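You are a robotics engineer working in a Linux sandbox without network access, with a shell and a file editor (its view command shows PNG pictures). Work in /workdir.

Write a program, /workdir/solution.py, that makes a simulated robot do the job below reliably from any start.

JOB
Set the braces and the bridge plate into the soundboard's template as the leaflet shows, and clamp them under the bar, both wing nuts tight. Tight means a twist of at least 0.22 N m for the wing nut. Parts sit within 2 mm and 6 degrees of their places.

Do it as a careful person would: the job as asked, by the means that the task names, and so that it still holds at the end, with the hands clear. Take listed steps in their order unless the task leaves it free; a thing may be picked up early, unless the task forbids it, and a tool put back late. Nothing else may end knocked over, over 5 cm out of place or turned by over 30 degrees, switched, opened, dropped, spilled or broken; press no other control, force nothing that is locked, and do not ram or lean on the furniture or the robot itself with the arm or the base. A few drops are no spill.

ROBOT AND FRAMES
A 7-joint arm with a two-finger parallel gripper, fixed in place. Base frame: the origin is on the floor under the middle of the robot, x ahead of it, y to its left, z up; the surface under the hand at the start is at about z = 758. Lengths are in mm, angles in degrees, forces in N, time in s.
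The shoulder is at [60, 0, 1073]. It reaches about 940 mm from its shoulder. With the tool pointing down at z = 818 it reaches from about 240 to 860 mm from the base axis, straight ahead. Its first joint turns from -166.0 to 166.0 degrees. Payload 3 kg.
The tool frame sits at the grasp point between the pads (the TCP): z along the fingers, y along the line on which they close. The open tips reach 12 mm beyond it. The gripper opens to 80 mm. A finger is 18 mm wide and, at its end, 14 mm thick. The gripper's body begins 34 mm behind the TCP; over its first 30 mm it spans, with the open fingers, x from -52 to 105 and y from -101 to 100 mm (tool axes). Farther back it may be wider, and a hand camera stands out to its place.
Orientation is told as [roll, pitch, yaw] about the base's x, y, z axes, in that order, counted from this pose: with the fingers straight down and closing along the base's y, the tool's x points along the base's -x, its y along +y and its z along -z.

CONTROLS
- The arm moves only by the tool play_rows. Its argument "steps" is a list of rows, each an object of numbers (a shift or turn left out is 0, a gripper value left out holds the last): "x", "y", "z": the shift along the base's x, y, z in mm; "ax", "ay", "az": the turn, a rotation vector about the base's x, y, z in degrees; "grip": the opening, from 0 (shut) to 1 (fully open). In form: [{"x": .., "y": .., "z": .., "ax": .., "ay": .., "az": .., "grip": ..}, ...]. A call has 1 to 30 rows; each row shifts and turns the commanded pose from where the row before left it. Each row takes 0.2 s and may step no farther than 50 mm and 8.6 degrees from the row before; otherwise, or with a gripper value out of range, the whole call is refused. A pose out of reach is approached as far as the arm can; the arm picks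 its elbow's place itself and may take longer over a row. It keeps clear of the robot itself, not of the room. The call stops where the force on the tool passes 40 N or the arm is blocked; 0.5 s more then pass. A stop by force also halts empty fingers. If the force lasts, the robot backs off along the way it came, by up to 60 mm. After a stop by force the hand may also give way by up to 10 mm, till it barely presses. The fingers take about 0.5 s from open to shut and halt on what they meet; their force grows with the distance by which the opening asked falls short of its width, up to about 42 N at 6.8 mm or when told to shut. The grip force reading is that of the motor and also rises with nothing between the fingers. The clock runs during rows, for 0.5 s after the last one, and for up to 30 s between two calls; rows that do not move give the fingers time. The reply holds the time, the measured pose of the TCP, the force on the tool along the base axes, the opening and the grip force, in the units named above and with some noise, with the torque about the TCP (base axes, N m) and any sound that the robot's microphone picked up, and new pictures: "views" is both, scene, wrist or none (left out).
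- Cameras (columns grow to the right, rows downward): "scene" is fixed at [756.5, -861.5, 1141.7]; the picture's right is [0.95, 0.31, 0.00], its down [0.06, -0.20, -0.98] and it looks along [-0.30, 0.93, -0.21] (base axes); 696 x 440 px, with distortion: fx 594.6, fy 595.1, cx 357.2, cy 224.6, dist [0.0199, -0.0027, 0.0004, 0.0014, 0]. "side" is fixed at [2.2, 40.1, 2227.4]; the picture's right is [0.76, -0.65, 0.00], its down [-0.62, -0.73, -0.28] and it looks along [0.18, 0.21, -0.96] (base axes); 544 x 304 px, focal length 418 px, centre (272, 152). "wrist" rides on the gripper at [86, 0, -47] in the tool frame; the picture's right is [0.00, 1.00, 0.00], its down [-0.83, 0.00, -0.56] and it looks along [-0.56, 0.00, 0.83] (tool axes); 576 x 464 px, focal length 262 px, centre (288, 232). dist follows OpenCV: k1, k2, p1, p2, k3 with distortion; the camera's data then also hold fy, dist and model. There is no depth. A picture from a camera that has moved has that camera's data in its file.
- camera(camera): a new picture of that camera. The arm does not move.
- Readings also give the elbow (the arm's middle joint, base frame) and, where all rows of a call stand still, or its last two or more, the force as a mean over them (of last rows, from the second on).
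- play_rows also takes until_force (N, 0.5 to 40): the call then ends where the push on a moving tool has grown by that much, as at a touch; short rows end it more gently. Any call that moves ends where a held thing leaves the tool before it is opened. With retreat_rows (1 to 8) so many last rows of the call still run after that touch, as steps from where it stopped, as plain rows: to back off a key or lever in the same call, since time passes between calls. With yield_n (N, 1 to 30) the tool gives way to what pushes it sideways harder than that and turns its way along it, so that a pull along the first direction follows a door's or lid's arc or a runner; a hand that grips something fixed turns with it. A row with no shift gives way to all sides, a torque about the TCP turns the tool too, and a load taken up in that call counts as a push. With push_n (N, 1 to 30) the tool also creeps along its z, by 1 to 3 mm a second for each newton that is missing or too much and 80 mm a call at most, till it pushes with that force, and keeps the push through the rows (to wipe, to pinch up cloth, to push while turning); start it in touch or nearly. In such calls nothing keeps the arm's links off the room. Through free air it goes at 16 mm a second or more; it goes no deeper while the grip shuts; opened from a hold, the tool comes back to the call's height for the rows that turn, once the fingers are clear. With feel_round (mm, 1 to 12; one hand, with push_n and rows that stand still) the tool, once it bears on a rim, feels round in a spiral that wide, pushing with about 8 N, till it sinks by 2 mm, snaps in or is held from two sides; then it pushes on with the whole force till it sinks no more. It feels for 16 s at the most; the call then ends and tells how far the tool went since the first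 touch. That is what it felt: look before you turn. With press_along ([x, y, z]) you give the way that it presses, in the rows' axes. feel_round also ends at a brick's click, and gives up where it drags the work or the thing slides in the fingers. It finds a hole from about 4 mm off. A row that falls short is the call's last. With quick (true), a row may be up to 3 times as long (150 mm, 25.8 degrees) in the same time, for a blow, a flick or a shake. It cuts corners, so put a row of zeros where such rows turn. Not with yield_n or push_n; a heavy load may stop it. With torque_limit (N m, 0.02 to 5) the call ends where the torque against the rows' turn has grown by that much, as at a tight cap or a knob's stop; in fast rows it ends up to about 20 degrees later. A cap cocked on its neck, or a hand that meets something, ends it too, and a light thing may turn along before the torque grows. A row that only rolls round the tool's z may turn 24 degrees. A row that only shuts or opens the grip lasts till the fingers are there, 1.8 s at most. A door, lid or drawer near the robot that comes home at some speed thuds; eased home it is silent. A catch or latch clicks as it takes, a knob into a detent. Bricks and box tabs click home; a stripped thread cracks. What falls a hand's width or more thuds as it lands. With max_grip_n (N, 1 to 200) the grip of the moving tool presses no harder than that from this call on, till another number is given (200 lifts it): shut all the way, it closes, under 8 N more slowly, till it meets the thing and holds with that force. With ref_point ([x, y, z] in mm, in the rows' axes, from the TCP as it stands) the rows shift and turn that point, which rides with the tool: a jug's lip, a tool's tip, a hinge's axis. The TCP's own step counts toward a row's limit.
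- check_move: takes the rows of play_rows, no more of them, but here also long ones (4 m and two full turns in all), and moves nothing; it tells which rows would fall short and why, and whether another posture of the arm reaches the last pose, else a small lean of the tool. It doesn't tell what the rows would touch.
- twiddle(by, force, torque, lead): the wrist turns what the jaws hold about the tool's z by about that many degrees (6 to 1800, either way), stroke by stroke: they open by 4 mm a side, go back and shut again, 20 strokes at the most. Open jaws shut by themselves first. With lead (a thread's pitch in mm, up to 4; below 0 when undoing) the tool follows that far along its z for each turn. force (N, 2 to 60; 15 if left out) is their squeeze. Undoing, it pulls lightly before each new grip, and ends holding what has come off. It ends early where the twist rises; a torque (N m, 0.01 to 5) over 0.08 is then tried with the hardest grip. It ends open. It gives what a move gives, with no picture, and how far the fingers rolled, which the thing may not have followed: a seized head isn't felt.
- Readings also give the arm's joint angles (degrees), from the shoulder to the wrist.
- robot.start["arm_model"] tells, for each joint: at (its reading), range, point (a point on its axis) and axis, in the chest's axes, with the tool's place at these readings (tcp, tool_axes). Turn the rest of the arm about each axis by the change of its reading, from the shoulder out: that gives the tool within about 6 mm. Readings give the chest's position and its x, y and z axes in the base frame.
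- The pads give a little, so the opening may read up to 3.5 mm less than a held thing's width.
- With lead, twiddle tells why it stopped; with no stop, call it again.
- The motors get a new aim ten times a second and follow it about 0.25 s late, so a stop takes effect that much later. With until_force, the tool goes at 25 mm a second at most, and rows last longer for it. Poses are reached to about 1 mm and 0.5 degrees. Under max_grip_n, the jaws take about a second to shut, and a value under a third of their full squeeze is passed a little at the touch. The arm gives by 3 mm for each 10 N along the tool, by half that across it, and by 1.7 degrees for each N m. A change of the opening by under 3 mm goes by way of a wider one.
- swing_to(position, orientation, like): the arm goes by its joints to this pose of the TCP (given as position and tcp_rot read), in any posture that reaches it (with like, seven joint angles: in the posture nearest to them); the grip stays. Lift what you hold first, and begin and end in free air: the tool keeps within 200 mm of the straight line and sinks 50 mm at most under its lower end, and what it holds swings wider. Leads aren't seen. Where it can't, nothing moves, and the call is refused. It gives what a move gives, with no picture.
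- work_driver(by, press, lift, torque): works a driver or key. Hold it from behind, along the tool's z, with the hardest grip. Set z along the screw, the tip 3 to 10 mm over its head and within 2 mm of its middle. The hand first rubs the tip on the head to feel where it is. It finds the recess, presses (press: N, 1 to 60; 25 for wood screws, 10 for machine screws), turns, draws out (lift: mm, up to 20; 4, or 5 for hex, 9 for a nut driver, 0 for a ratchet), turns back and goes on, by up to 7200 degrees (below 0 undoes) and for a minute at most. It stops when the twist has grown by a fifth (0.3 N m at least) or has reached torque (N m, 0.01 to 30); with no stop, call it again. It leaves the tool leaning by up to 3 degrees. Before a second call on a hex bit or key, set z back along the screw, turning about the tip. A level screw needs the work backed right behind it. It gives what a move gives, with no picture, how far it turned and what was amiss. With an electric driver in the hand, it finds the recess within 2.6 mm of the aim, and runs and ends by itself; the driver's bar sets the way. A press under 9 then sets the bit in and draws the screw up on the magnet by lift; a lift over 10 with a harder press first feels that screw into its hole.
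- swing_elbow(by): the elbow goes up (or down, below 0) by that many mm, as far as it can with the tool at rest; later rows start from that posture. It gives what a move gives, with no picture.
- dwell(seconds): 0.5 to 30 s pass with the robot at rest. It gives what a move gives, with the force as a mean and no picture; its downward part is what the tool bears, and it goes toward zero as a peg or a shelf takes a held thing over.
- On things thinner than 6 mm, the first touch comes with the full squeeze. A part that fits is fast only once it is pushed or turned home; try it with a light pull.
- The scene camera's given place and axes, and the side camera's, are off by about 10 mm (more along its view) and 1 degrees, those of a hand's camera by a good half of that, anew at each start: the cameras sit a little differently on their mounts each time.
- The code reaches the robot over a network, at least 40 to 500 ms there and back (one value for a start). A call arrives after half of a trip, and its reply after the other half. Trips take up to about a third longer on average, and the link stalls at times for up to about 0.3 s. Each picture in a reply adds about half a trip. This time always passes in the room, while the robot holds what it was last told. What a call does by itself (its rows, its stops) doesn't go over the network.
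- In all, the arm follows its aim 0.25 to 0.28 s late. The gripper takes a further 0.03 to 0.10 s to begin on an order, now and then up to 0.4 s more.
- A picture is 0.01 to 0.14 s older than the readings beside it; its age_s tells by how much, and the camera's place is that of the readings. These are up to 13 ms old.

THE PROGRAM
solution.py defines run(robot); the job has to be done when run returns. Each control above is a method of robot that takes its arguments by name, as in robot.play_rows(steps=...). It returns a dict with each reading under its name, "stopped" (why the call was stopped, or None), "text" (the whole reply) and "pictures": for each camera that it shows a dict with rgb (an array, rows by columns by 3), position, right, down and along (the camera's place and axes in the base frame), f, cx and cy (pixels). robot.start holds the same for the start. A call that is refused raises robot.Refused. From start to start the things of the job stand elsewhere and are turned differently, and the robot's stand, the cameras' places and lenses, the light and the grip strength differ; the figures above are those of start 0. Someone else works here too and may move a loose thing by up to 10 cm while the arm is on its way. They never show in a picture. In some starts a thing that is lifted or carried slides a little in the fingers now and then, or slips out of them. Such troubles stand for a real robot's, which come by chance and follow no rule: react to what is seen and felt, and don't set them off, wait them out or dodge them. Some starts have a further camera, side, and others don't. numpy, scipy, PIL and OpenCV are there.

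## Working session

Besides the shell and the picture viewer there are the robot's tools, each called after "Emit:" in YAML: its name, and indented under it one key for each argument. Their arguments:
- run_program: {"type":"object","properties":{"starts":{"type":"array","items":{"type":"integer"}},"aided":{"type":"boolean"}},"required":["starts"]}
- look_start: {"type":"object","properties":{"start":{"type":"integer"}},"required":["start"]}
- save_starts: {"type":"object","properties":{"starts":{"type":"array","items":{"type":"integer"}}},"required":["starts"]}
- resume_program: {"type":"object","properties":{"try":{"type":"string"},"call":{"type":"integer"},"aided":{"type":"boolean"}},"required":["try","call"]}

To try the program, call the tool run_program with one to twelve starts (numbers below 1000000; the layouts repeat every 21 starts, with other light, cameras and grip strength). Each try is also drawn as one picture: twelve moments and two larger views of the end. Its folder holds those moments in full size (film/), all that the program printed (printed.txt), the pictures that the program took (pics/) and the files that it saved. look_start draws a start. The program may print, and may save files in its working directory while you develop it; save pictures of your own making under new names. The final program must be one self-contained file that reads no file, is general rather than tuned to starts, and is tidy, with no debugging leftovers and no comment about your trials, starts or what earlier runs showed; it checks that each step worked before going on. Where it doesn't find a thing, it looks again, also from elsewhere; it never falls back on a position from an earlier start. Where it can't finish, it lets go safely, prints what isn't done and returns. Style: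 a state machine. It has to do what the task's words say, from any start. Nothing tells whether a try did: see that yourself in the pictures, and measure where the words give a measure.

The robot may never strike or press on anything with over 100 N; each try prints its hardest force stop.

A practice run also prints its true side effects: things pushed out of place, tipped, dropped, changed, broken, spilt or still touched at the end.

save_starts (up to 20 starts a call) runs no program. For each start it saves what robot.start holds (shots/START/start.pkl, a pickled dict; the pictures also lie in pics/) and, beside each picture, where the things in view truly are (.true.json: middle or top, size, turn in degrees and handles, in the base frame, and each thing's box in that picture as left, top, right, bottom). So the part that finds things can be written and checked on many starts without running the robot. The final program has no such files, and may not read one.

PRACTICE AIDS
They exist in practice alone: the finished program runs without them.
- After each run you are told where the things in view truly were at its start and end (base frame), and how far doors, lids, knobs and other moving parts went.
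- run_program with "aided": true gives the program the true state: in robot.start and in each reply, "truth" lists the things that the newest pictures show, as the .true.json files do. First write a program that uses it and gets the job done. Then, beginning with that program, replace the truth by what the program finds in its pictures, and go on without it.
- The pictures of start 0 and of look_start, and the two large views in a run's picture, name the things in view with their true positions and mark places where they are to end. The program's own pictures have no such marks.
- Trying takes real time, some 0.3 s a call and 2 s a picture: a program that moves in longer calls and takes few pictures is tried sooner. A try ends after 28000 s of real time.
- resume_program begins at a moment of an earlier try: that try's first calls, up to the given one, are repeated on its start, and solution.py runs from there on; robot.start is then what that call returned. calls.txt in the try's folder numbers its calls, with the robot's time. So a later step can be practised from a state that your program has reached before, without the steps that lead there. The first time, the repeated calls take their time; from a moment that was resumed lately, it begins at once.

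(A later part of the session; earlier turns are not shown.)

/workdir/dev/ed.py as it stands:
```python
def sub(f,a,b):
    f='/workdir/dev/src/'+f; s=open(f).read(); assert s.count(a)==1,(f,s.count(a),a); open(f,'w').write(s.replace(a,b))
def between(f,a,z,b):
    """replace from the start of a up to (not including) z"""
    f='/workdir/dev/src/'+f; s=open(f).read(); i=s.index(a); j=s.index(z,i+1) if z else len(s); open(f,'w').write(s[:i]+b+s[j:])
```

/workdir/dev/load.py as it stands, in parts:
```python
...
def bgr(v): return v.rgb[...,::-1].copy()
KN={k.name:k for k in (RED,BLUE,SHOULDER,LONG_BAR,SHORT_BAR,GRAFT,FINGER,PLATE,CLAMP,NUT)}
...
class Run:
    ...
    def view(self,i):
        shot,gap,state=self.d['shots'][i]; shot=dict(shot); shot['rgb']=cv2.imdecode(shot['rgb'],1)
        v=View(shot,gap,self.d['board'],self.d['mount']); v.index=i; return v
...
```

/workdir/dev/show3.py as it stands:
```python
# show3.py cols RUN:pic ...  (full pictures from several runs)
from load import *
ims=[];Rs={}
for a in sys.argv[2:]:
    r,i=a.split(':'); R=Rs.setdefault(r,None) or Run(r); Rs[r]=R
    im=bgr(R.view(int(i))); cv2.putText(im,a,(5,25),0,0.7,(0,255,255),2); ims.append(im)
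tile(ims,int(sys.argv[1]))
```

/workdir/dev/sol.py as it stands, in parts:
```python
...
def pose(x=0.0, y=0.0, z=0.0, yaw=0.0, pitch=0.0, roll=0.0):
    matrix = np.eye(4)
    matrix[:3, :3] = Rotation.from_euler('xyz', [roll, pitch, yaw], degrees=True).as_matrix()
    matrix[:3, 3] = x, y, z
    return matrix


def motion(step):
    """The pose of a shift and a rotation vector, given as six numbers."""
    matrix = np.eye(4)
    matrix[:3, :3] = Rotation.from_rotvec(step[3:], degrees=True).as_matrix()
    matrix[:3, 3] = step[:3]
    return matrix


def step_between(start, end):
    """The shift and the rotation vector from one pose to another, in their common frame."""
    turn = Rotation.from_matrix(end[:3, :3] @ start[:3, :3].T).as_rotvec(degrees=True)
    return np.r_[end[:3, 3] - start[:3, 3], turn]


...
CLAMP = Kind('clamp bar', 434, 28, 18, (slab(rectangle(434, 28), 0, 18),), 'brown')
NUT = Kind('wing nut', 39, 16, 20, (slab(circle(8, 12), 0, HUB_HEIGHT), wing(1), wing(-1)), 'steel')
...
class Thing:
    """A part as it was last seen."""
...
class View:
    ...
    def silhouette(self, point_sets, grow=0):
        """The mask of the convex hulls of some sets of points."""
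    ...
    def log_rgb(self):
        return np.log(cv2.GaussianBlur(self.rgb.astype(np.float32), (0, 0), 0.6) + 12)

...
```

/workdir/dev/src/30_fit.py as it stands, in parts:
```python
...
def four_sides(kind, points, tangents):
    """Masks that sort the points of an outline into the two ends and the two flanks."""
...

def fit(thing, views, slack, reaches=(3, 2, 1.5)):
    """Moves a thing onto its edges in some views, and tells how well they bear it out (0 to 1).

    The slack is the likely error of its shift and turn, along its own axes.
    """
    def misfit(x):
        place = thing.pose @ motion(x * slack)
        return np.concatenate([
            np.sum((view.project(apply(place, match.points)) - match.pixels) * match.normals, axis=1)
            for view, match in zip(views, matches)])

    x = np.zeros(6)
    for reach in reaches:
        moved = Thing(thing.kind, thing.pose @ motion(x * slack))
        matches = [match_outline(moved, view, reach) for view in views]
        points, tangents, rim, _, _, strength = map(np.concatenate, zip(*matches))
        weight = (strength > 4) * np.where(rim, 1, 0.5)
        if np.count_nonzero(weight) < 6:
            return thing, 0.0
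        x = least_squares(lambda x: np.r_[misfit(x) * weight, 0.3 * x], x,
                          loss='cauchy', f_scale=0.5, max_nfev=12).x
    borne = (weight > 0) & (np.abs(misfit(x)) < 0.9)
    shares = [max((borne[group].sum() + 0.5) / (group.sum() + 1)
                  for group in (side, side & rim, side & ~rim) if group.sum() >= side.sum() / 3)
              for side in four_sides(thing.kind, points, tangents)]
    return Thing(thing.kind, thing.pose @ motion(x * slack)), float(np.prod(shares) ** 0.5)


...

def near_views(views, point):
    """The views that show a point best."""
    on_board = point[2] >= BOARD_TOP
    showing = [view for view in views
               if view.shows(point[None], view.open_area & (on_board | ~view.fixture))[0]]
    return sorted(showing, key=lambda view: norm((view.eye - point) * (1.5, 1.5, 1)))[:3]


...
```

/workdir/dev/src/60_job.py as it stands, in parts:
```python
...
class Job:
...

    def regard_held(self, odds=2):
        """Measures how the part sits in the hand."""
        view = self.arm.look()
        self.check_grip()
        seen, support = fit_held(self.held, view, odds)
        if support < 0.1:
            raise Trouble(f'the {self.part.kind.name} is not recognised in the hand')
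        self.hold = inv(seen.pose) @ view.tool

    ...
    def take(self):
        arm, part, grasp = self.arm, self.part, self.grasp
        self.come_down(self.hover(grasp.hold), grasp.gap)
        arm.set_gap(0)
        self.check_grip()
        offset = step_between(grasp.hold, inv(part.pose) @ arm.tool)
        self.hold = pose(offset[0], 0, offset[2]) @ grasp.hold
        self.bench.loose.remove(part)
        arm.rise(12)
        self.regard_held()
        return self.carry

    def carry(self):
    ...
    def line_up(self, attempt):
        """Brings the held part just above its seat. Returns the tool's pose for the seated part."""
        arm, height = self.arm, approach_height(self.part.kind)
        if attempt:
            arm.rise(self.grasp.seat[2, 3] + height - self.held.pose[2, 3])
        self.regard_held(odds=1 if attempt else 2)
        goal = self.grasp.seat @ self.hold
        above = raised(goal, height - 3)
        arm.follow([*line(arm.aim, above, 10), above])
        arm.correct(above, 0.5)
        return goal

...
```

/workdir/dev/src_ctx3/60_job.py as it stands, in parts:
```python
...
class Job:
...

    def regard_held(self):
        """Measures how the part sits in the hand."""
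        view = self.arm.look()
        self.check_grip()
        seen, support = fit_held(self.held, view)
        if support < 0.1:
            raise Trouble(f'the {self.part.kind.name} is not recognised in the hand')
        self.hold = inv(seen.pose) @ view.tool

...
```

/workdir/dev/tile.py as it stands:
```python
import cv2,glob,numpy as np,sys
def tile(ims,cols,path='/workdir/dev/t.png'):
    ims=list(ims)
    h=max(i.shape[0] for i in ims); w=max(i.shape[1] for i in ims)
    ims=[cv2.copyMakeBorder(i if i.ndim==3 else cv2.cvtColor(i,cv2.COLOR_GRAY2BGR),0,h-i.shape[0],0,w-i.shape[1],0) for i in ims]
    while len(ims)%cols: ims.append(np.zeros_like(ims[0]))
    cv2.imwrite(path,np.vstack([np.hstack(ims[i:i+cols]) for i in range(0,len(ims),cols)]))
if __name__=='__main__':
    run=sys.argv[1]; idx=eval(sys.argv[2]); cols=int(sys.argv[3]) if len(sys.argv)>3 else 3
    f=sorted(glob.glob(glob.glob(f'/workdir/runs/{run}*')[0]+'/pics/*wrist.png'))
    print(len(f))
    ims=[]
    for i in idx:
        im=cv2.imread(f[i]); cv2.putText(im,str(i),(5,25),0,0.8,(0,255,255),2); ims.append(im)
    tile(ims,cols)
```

```bash
cd /workdir && grep -B16 "not recognised" runs/020_start11/log.txt runs/020_start14/log.txt -h | cut -c1-200 | sed 's/  */ /g' | grep -v choose; python3 dev/show3.py 3 020_start11:48 020_start11:49 020_start11:50 020_start14:44 020_start14:45 020_start14:46
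```

```text
take finger brace t 333.6 pic 47
 fit take/hover finger brace [-0.4 -0.05 0. 0. 0. -0.05] 0.85 pics [47]
 play take/come_down/come_near/correct {'until_force': 5} [ 0.91 0.28 0.48 -0.21 -0. 0.02] F [-0.3 0.3 0.2] T [0.02, 0.01, 0.0] gap 19.0
 play take/come_down/lower {'until_force': 5} [ 0.71 0.58 -0.24 -0.21 -0. 0.02] F [-0.3 -0.4 0.1] T [0.02, 0.02, 0.0] gap 19.0
 play take/come_down/correct {'until_force': 5} [ 0.11 -0.72 0.68 0.51 0.03 0.02] F [-0.2 -0.1 0.4] T [0.03, 0.0, 0.0] gap 19.0
 fit take/regard_held/fit_held finger brace [-0.07 -0.36 -0.28 -0.09 0.08 0.1 ] 0.58 pics [48]
 fit take/regard_held/fit_held finger brace [ 1.93 -0.37 -1.76 -0.22 -0.73 0.26] 0.58 pics [48]
carry finger brace t 349.8 pic 49
seat finger brace t 358.3 pic 49
 fit seat/line_up/regard_held/fit_held finger brace [-0.05 -0.26 -0.57 0.03 0.67 0.02] 0.25 pics [49]
 fit seat/line_up/regard_held/fit_held finger brace [-7.79 0.24 5.04 -0.03 4.22 -0.07] 0.62 pics [49]
 play seat/line_up/correct {'until_force': 5} in row 3: TOUCH [-0.69 -0.31 7.89 0.28 -0.27 0.12] F [0. 0. 0.3] T [0.01, -0.02, 0.01] gap 6.0
 play seat/lower {'until_force': 3} in row 3: TOUCH [-0.89 -0.41 7.89 0.28 -0.27 0.12] F [-0.4 -1.1 0.8] T [0.03, 0.04, -0.02] gap 6.0
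 play seat/press {'push_n': 8, 'press_along': [0, 0, -1], 'feel_round': 3} [-6.4 -7.31 7.09 1.76 -0.63 -0.31] F [-0.4 -0.17 7.19] T [0.05, -0.08, 0.01] gap 5.9
 fit seat/line_up/regard_held/fit_held finger brace [0. 0. 0. 0. 0. 0.] 0.0 pics [50]
 fit seat/line_up/regard_held/fit_held finger brace [0. 0. 0. 0. 0. 0.] 0.0 pics [50]
 TROUBLE the finger brace is not recognised in the hand
--
carry finger brace t 355.8 pic 44
seat finger brace t 364.7 pic 44
 fit seat/line_up/regard_held/fit_held finger brace [-0.14 -0.15 -0.17 -0.02 -0.01 0.03] 0.24 pics [44]
 fit seat/line_up/regard_held/fit_held finger brace [-3.67 -0.07 2. 0.03 2.85 0.04] 0.54 pics [44]
 play seat/line_up/correct {'until_force': 5} [-0.46 0.24 6.78 -0.1 0.14 -0.26] F [-0.14 -0.14 -0.3 ] T [0.01, -0.02, -0.04] gap 5.8
 play seat/lower {'until_force': 3} in row 3: TOUCH [-0.32 0.24 5.18 -0.1 0.14 -0.26] F [ 0. -0.71 -0.1 ] T [-0.03, -0.01, 0.02] gap 5.8
 play seat/press {'push_n': 8, 'press_along': [0, 0, -1], 'feel_round': 3} [-2.44 -3.44 2.18 0.68 0.64 0.08] F [0.3 0.1 7.49] T [0.08, 0.02, -0.01] gap 5.8
 play seat/lower {'until_force': 3} in row 3: TOUCH [-2.44 -3.44 2.48 0.54 0.64 0.08] F [-1.91 3.89 0.1 ] T [0.06, -0.02, -0.01] gap 5.8
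 play seat/press {'push_n': 8, 'press_along': [0, 0, -1], 'feel_round': 3} [-2.51 -2.94 1.98 -0.24 0.85 0.55] F [-0.04 0.5 7.39] T [0.03, 0.09, 0.02] gap 5.8
 fit seat/line_up/regard_held/fit_held finger brace [-0.22 -0.02 -0.87 -0.01 -0.07 0.01] 0.35 pics [45]
 fit seat/line_up/regard_held/fit_held finger brace [-7.27 0.09 4.61 -0.03 5.73 -0.03] 0.37 pics [45]
 play seat/line_up/correct {'until_force': 5} in row 2: TOUCH [-7.03 -6.3 6.15 -1.23 0.69 0.15] F [-0.28 -1.27 3.1 ] T [-0.01, 0.04, 0.0] gap 5.9
 play seat/lower {'until_force': 3} in row 3: TOUCH [-7.03 -6.3 6.15 -1.23 0.69 0.05] F [0.21 1.06 1.4 ] T [0.03, -0.01, 0.05] gap 5.9
 play seat/press {'push_n': 8, 'press_along': [0, 0, -1], 'feel_round': 3} [-7.39 -6.94 5.85 -0.4 1.24 0.89] F [ 0.07 -0.06 7.23] T [-0.02, 0.07, -0.07] gap 5.9
 fit seat/line_up/regard_held/fit_held finger brace [-0. 0. 0. 0. 0. 0.] 0.0 pics [46]
 fit seat/line_up/regard_held/fit_held finger brace [-0. 0. 0. 0. 0. 0.] 0.0 pics [46]
 TROUBLE the finger brace is not recognised in the hand
```

View /workdir/dev/t.png

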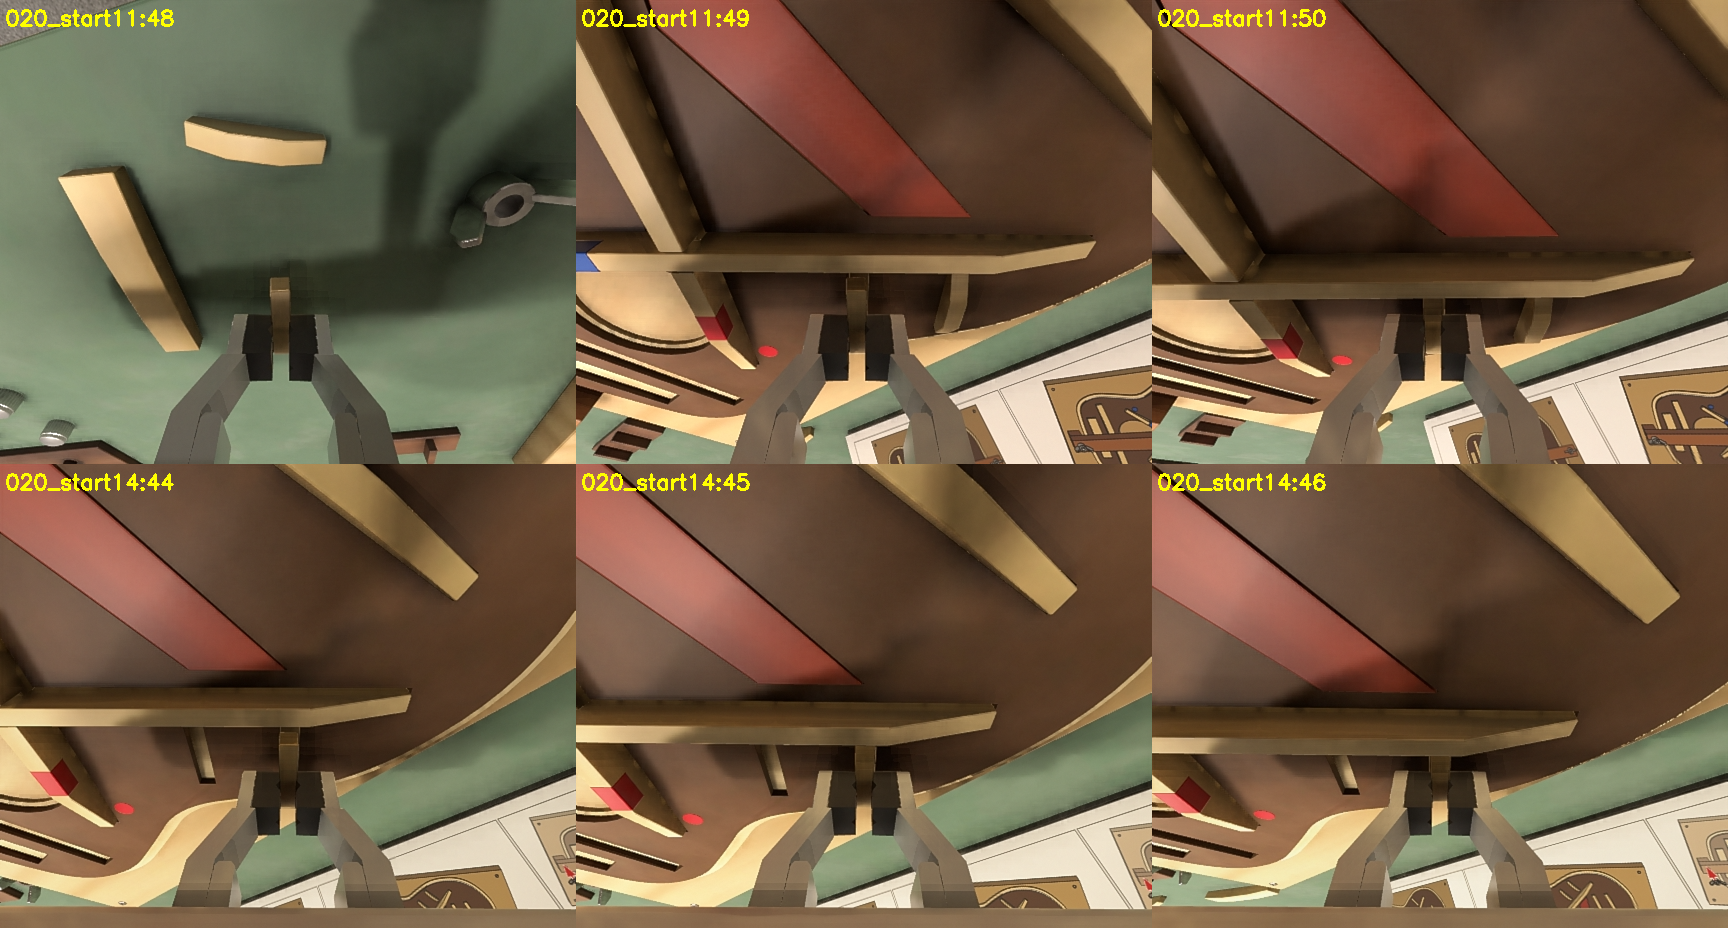

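```bash
cd /workdir && cat > dev/k.py <<'EOF'
from load import *
import os
for d in sorted(glob.glob('/workdir/runs/0[12]*')):
    if not os.path.exists(d+'/log.pkl'): continue
    try: R=Run(os.path.basename(d))
    except Exception as e: continue
    F=[f for f in R.fits if 'fit_held' in f[0]]
    n=0
    for a,b in zip(F[::2],F[1::2]):
        n+=1
        s=step_between(np.eye(4),inv(b[2])@b[3])
        if b[4]>1.25*a[4] and (norm(s[:3])>1.5 or abs(s[4])>2) or max(a[4],b[4])<0.25: print(os.path.basename(d),a[0].split('/')[0],a[1][:10],a[5],round(a[4],2),round(b[4],2),s.round(1))
    print('   ',os.path.basename(d),n)
EOF
python3 dev/k.py
```

```text
    015_start12 1
    016_start12 16
    016_start4 9
017_start1 take finger bra [90] 0.15 0.3 [-3.7 -0.  -0.6  0.   3.   0. ]
017_start1 seat finger bra [91] 0.15 0.52 [-4.   0.  -0.5  0.   3.7  0.1]
    017_start1 20
    017_start15 4
017_start20 seat finger bra [60] 0.36 0.66 [-3.6 -0.3  2.2 -0.   1.9  0.1]
017_start20 seat finger bra [75] 0.29 0.54 [ 3.6  0.6 -0.1 -0.  -5.5  0. ]
017_start20 seat wide shoul [86] 0.5 0.68 [ 0.6  0.   1.3  0.3 -3.1 -0.1]
    017_start20 30
    017_start3 8
017_start7 seat finger bra [110] 0.26 0.67 [-4.2  0.   2.3  0.1  4.2 -0.1]
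017_start7 seat wide shoul [136] 0.23 0.23 [ 0.1  0.1 -1.2 -0.3  0.2 -0.2]
017_start7 take clamp bar [140] 0.34 0.47 [ 0.   0.2 -1.8 -0.   0.1  0. ]
017_start7 take wing nut [145] 0.12 0.26 [-1.  -0.3 -1.1  0.1  0.7 -1.7]
    017_start7 29
017_start9 seat finger bra [40] 0.28 0.58 [-5.  -0.1  3.3  0.2  3.3 -0.1]
017_start9 seat finger bra [45] 0.5 0.65 [-7.8  0.2  5.8  0.1  4.7 -0.2]
017_start9 seat wide shoul [82] 0.21 0.2 [ 0.2 -0.  -0.2  0.1 -0.3 -0. ]
017_start9 start_nut wing nut [92] 0.39 0.64 [ 1.8 -0.1 -1.4 -0.2  1.  -0.1]
017_start9 take wing nut [94] 0.31 0.54 [ 3.3 -0.  -1.6 -0.2 -0.8  0.1]
    017_start9 28
019_start1 seat red-marked [20] 0.33 0.44 [ 0.8 -0.2 -2.4 -0.  -2.5  0.2]
019_start1 seat finger bra [59] 0.15 0.44 [-1.3  0.2  1.3  0.1  6.1  0.1]
019_start1 start_nut wing nut [99] 0.41 0.7 [ 1.9 -0.1 -0.8  0.3  0.1  0.4]
    019_start1 29
019_start3 seat finger bra [51] 0.52 0.67 [-2.5  0.2  1.   0.   1.9 -0.1]
019_start3 take wing nut [102] 0.54 0.68 [ 3.6  0.4 -0.2  0.3 -1.6 -0.3]
    019_start3 28
020_start11 take long tone  [33] 0.38 0.66 [-1.9  0.2 -0.9 -0.   0.5 -0.3]
020_start11 seat finger bra [49] 0.25 0.62 [-7.8  0.2  5.  -0.   4.2 -0.1]
020_start11 seat finger bra [50] 0.0 0.0 [0. 0. 0. 0. 0. 0.]
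020_start11 seat clamp bar [85] 0.35 0.48 [ 0.   0.  -1.9 -0.  -0.1 -0.2]
020_start11 take wing nut [97] 0.41 0.61 [ 2.8 -0.9 -0.8 -0.1  0.6  0.1]
020_start11 start_nut wing nut [98] 0.16 0.47 [ 4.  -1.1 -1.  -0.1  1.6  5.9]
    020_start11 32
020_start14 seat finger bra [44] 0.24 0.54 [-3.7 -0.1  2.   0.   2.9  0. ]
020_start14 seat finger bra [46] 0.0 0.0 [-0.  0.  0.  0.  0.  0.]
020_start14 take wing nut [94] 0.32 0.59 [ 2.2 -0.1 -1.2  0.5 -1.   0.1]
020_start14 start_nut wing nut [95] 0.18 0.65 [ 2.1 -0.2 -1.3 -0.5  0.6  6.7]
    020_start14 32
    020_start15 6
020_start2 take wing nut [86] 0.28 0.46 [ 3.3 -0.1 -1.3 -0.1  0.4  0.4]
020_start2 start_nut wing nut [87] 0.28 0.38 [ 2.5 -0.1 -0.9 -0.5  0.5  0.1]
020_start2 start_nut wing nut [90] 0.32 0.6 [ 1.5 -0.1 -1.1  0.   0.7  0.1]
    020_start2 28
    020_start4 1
    020_start7 6
```

```bash
cd /workdir && cat > dev/pair.py <<'EOF'
# pair.py RUN:a:b ...  same crop of two in-hand pictures
from load import *
ims=[]
for a in sys.argv[1:]:
    r,*ii=a.split(':'); R=Run(r)
    for i in ii:
        im=cv2.resize(bgr(R.view(int(i)))[240:390,240:330],None,fx=3,fy=3,interpolation=cv2.INTER_CUBIC)
        im=np.clip(im.astype(float)*1.6,0,255).astype(np.uint8)
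        cv2.putText(im,r[:3]+r[9:]+':'+i,(5,20),0,0.6,(0,255,255),2); ims.append(im)
tile(ims,6)
EOF
python3 dev/pair.py 019_start1:58:59 017_start20:74:75 017_start1:90:91 020_start14:43:44 020_start14:94:95 020_start11:97:98
```

```text
(no output)
```

View /workdir/dev/t.png

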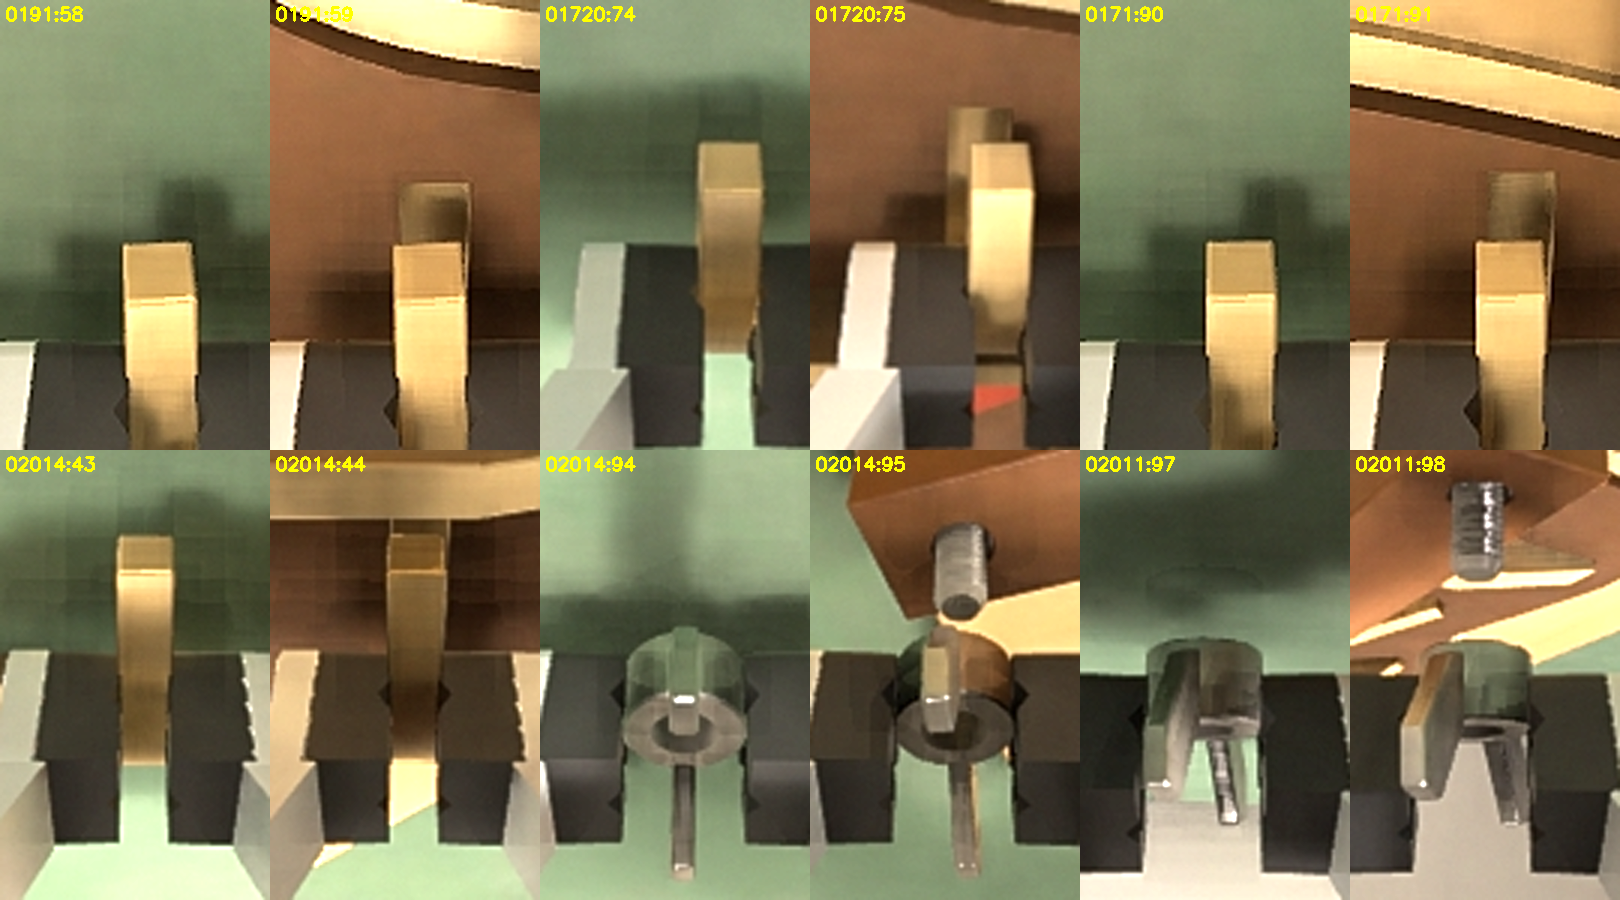

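```bash
cd /workdir
python3 - <<'EOF'
import sys; sys.path.insert(0,'dev')
from ed import *
sub('30_fit.py','''def fit(thing, views, slack, reaches=(3, 2, 1.5)):
    """Moves a thing onto its edges in some views, and tells how well they bear it out (0 to 1).

    The slack is the likely error of its shift and turn, along its own axes.
    """''','''def fit(thing, views, slack, reaches=(3, 2, 1.5), either_end=False):
    """Moves a thing onto its edges in some views, and tells how well they bear it out (0 to 1).

    The slack is the likely error of its shift and turn, along its own axes. With either_end, the
    better of its two ends counts for both.
    """''')
between('30_fit.py','''    shares = [max((borne[group]''','def near_views','''    sides = four_sides(thing.kind, points, tangents)
    shares = [max((borne[group].sum() + 0.5) / (group.sum() + 1)
                  for group in (side, side & rim, side & ~rim) if group.sum() >= side.sum() / 3)
              for side in sides]
    if either_end:
        shares[:2] = [max((shares[i] for i in (0, 1) if sides[i].any()), default=0.5)] * 2
    return Thing(thing.kind, thing.pose @ motion(x * slack)), float(np.prod(shares) ** 0.5)


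def fit_held(thing, view):
    """Fits a part between the pads. It has slid if that suits the view far better."""
    freedom = {CLAMP: (0, 0.5, 3, 0.5, 4, 0.5), NUT: (0.5, 0.5, 0.5, 0.5, 4, 8)}
    still = fit(thing, [view], (0.2, 0.5, 0.2, 0.3, 0.2, 0.3), (3, 1.5), either_end=True)
    slid = fit(thing, [view], freedom.get(thing.kind, (3, 0.5, 3, 0.5, 4, 0.5)), (12, 6, 3, 1.5))
    return slid if slid[1] > 1.5 * still[1] else (thing, still[1])


''')
sub('60_job.py','def regard_held(self, odds=2):','def regard_held(self):')
sub('60_job.py','fit_held(self.held, view, odds)','fit_held(self.held, view)')
sub('60_job.py','self.regard_held(odds=1 if attempt else 2)','self.regard_held()')
EOF
python3 dev/build.py log; cat > dev/k.py <<'EOF'
from load import *
import os
rng=np.random.default_rng(0); res={}
for d in sorted(glob.glob('/workdir/runs/0[12]*')):
    if not os.path.exists(d+'/log.pkl') or os.path.basename(d)<'017': continue
    R=Run(os.path.basename(d))
    F=[f for f in R.fits if 'fit_held' in f[0]]
    for a in F[::2]:
        v=R.view(a[5][0]); t=Thing(KN[a[1]],a[2])
        th,s=fit_held(t,v); st=step_between(np.eye(4),inv(t.pose)@th.pose)
        if th is not t or s<0.3: print(os.path.basename(d),a[0].split('/')[0],a[1][:10],a[5],round(s,2),st.round(1))
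        # pretend slides
        if a[0].startswith('seat'):
          for off in ([5,0,0,0,0,0],[-5,0,0,0,0,0],[0,0,0,0,6,0],[0,0,0,0,-6,0],[0,0,3,0,0,0]):
            t2=Thing(t.kind,t.pose@motion(np.array(off,float))); th2,s2=fit_held(t2,v)
            e=step_between(np.eye(4),inv(t.pose)@th2.pose)
            res.setdefault((a[1][:8],tuple(off)),[]).append((th2 is not t2,abs(e[0])<2.5 and abs(e[2])<2.5 and abs(e[4])<3))
for k in sorted(res): print(k,len(res[k]),np.mean(res[k],0).round(2))
EOF
time python3 dev/k.py
```

```text
017_start1 take finger bra [90] 0.3 [-3.7 -0.  -0.6  0.   3.   0. ]
017_start1 seat finger bra [91] 0.52 [-4.   0.  -0.5  0.   3.7  0.1]
017_start20 seat finger bra [60] 0.66 [-3.6 -0.3  2.2 -0.   1.9  0.1]
017_start3 seat red-marked [22] 0.25 [ 0.2  0.3  0.5  0.  -0.4 -0. ]
017_start7 seat wide shoul [135] 0.27 [ 0. -0.  0. -0.  0.  0.]
017_start7 take wing nut [145] 0.13 [ 0. -0.  0.  0.  0.  0.]
017_start7 take wing nut [148] 0.21 [0. 0. 0. 0. 0. 0.]
017_start9 seat finger bra [40] 0.58 [-5.  -0.1  3.3  0.2  3.3 -0.1]
019_start1 seat finger bra [59] 0.44 [-1.3  0.2  1.3  0.1  6.1  0.1]
019_start1 take clamp bar [93] 0.47 [-0.   0.1 -1.2 -0.   0.   0. ]
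020_start11 seat finger bra [49] 0.62 [-7.8  0.2  5.  -0.   4.2 -0.1]
020_start11 seat finger bra [50] 0.0 [0. 0. 0. 0. 0. 0.]
020_start11 take wing nut [97] 0.61 [ 1.5 -0.6 -0.5 -0.   0.8  0.1]
020_start11 start_nut wing nut [98] 0.41 [-0.3 -0.3  0.1  0.2  5.   6.6]
020_start14 seat finger bra [46] 0.0 [-0.  0.  0.  0.  0.  0.]
020_start14 start_nut wing nut [95] 0.65 [ 1.3 -0.2 -0.7 -0.5  0.8  6.6]
('blue-mar', (-5, 0, 0, 0, 0, 0)) 12 [0.08 0.08]
('blue-mar', (0, 0, 0, 0, -6, 0)) 12 [0.58 0.33]
('blue-mar', (0, 0, 0, 0, 6, 0)) 12 [0.42 0.25]
('blue-mar', (0, 0, 3, 0, 0, 0)) 12 [0.08 0.08]
('blue-mar', (5, 0, 0, 0, 0, 0)) 12 [0.33 0.17]
('bridge p', (-5, 0, 0, 0, 0, 0)) 13 [0.38 0.38]
('bridge p', (0, 0, 0, 0, -6, 0)) 13 [0.92 0.77]
('bridge p', (0, 0, 0, 0, 6, 0)) 13 [0.62 0.38]
('bridge p', (0, 0, 3, 0, 0, 0)) 13 [0.23 0.23]
('bridge p', (5, 0, 0, 0, 0, 0)) 13 [0.31 0.23]
('clamp ba', (-5, 0, 0, 0, 0, 0)) 8 [0. 0.]
('clamp ba', (0, 0, 0, 0, -6, 0)) 8 [1. 1.]
('clamp ba', (0, 0, 0, 0, 6, 0)) 8 [1. 1.]
('clamp ba', (0, 0, 3, 0, 0, 0)) 8 [1. 1.]
('clamp ba', (5, 0, 0, 0, 0, 0)) 8 [0. 0.]
('finger b', (-5, 0, 0, 0, 0, 0)) 41 [0.66 0.02]
('finger b', (0, 0, 0, 0, -6, 0)) 41 [0.41 0.1 ]
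('finger b', (0, 0, 0, 0, 6, 0)) 41 [0.41 0.12]
('finger b', (0, 0, 3, 0, 0, 0)) 41 [0.44 0.1 ]
('finger b', (5, 0, 0, 0, 0, 0)) 41 [0.66 0.17]
('flat nec', (-5, 0, 0, 0, 0, 0)) 8 [0.12 0.12]
('flat nec', (0, 0, 0, 0, -6, 0)) 8 [0.12 0.  ]
('flat nec', (0, 0, 0, 0, 6, 0)) 8 [0.25 0.  ]
('flat nec', (0, 0, 3, 0, 0, 0)) 8 [0.12 0.12]
('flat nec', (5, 0, 0, 0, 0, 0)) 8 [0.25 0.12]
('long ton', (-5, 0, 0, 0, 0, 0)) 10 [0.3 0.1]
('long ton', (0, 0, 0, 0, -6, 0)) 10 [0.6 0.1]
('long ton', (0, 0, 0, 0, 6, 0)) 10 [0.6 0.1]
('long ton', (0, 0, 3, 0, 0, 0)) 10 [0.2 0.2]
('long ton', (5, 0, 0, 0, 0, 0)) 10 [0.2 0.1]
('red-mark', (-5, 0, 0, 0, 0, 0)) 13 [0.31 0.15]
('red-mark', (0, 0, 0, 0, -6, 0)) 13 [0.69 0.38]
('red-mark', (0, 0, 0, 0, 6, 0)) 13 [0.77 0.15]
('red-mark', (0, 0, 3, 0, 0, 0)) 13 [0.15 0.15]
('red-mark', (5, 0, 0, 0, 0, 0)) 13 [0.38 0.08]
('short to', (-5, 0, 0, 0, 0, 0)) 9 [0.33 0.11]
('short to', (0, 0, 0, 0, -6, 0)) 9 [0.22 0.11]
('short to', (0, 0, 0, 0, 6, 0)) 9 [0.56 0.44]
('short to', (0, 0, 3, 0, 0, 0)) 9 [0.11 0.  ]
('short to', (5, 0, 0, 0, 0, 0)) 9 [0.78 0.33]
('wide sho', (-5, 0, 0, 0, 0, 0)) 10 [0.3 0.2]
('wide sho', (0, 0, 0, 0, -6, 0)) 10 [0.4 0.2]
('wide sho', (0, 0, 0, 0, 6, 0)) 10 [0.4 0.3]
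('wide sho', (0, 0, 3, 0, 0, 0)) 10 [0. 0.]
('wide sho', (5, 0, 0, 0, 0, 0)) 10 [0.6 0.3]
real	1m6.478s
user	0m50.867s
sys	0m14.179s
```

```bash
cd /workdir && cat > dev/l.py <<'EOF'
from load import *
import os
out=[];ims=[]
for d in sorted(glob.glob('/workdir/runs/0[12]*')):
    if not os.path.exists(d+'/log.pkl') or os.path.basename(d)<'016': continue
    R=Run(os.path.basename(d))
    F=[f for f in R.fits if 'fit_held' in f[0]][::2]
    for a,b in zip(F,F[1:]):
        if not(a[0].startswith('take') and not b[0].startswith('take')) or a[1]=='wing nut': continue
        v,w=R.view(a[5][0]),R.view(b[5][0]); t=Thing(KN[a[1]],a[2])
        m=v.silhouette(t.corners,2)&v.open_area
        def g(x):
            L=cv2.GaussianBlur(x.log_rgb[...,0],(0,0),0.7); return np.tanh(np.abs(cv2.Sobel(L,cv2.CV_32F,0,1))*3)
        ga,gb=g(v),g(w); 
        sc=[np.corrcoef(ga[m],np.roll(gb,-s,0)[m])[0,1] for s in range(-25,26)]
        s=int(np.argmax(sc))-25
        out.append(s)
        if s: print(os.path.basename(d),a[1][:10],a[5],b[5],s,round(max(sc),2),round(sc[25],2))
print(len(out),np.bincount(np.abs(out)))
EOF
python3 dev/l.py
```

```text
016_start12 red-marked [19] [21] 1 0.77 0.71
017_start20 bridge pla [15] [16] -1 0.69 0.69
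017_start20 long tone  [46] [47] -1 0.68 0.67
017_start20 finger bra [59] [60] -2 0.62 0.51
017_start20 finger bra [69] [70] 1 0.65 0.64
017_start20 finger bra [74] [75] 1 0.45 0.42
017_start20 wide shoul [84] [85] -2 0.64 0.58
017_start20 clamp bar [90] [91] 1 0.5 0.5
017_start3 bridge pla [16] [17] -1 0.66 0.65
017_start7 bridge pla [14] [15] -1 0.73 0.71
017_start7 finger bra [109] [110] -1 0.66 0.62
017_start7 finger bra [119] [120] 12 0.54 0.34
017_start7 finger bra [124] [125] 1 0.33 0.32
017_start7 clamp bar [140] [141] 1 0.61 0.61
017_start9 finger bra [39] [40] 1 0.56 0.51
017_start9 finger bra [71] [72] -1 0.81 0.81
017_start9 clamp bar [86] [87] 1 0.61 0.59
019_start1 wide shoul [73] [74] -1 0.72 0.72
019_start3 bridge pla [16] [17] -1 0.69 0.69
019_start3 finger bra [45] [46] -1 0.48 0.46
019_start3 finger bra [55] [56] 1 0.74 0.73
020_start11 bridge pla [14] [15] -1 0.63 0.62
020_start11 red-marked [19] [20] 2 0.69 0.66
020_start11 long tone  [33] [34] 2 0.42 0.26
020_start11 finger bra [43] [44] 1 0.42 0.37
020_start11 finger bra [48] [49] -23 0.41 0.31
020_start11 flat neck  [70] [71] 25 0.31 0.2
020_start14 finger bra [51] [52] -1 0.56 0.54
020_start14 flat neck  [75] [76] 1 0.55 0.54
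020_start2 finger bra [48] [49] -3 0.59 0.46
020_start2 finger bra [53] [54] 1 0.64 0.63
020_start2 clamp bar [81] [82] 1 0.71 0.71
020_start7 bridge pla [14] [15] -1 0.74 0.73
120 [87 25  4  1  0  0  0  0  0  0  0  0  1  0  0  0  0  0  0  0  0  0  0  1
  0  1]
```

```bash
cd /workdir && python3 dev/pair.py 017_start7:119:120 020_start11:70:71 020_start2:48:49 020_start11:33:34 017_start20:59:60 017_start20:84:85
```

```text
(no output)
```

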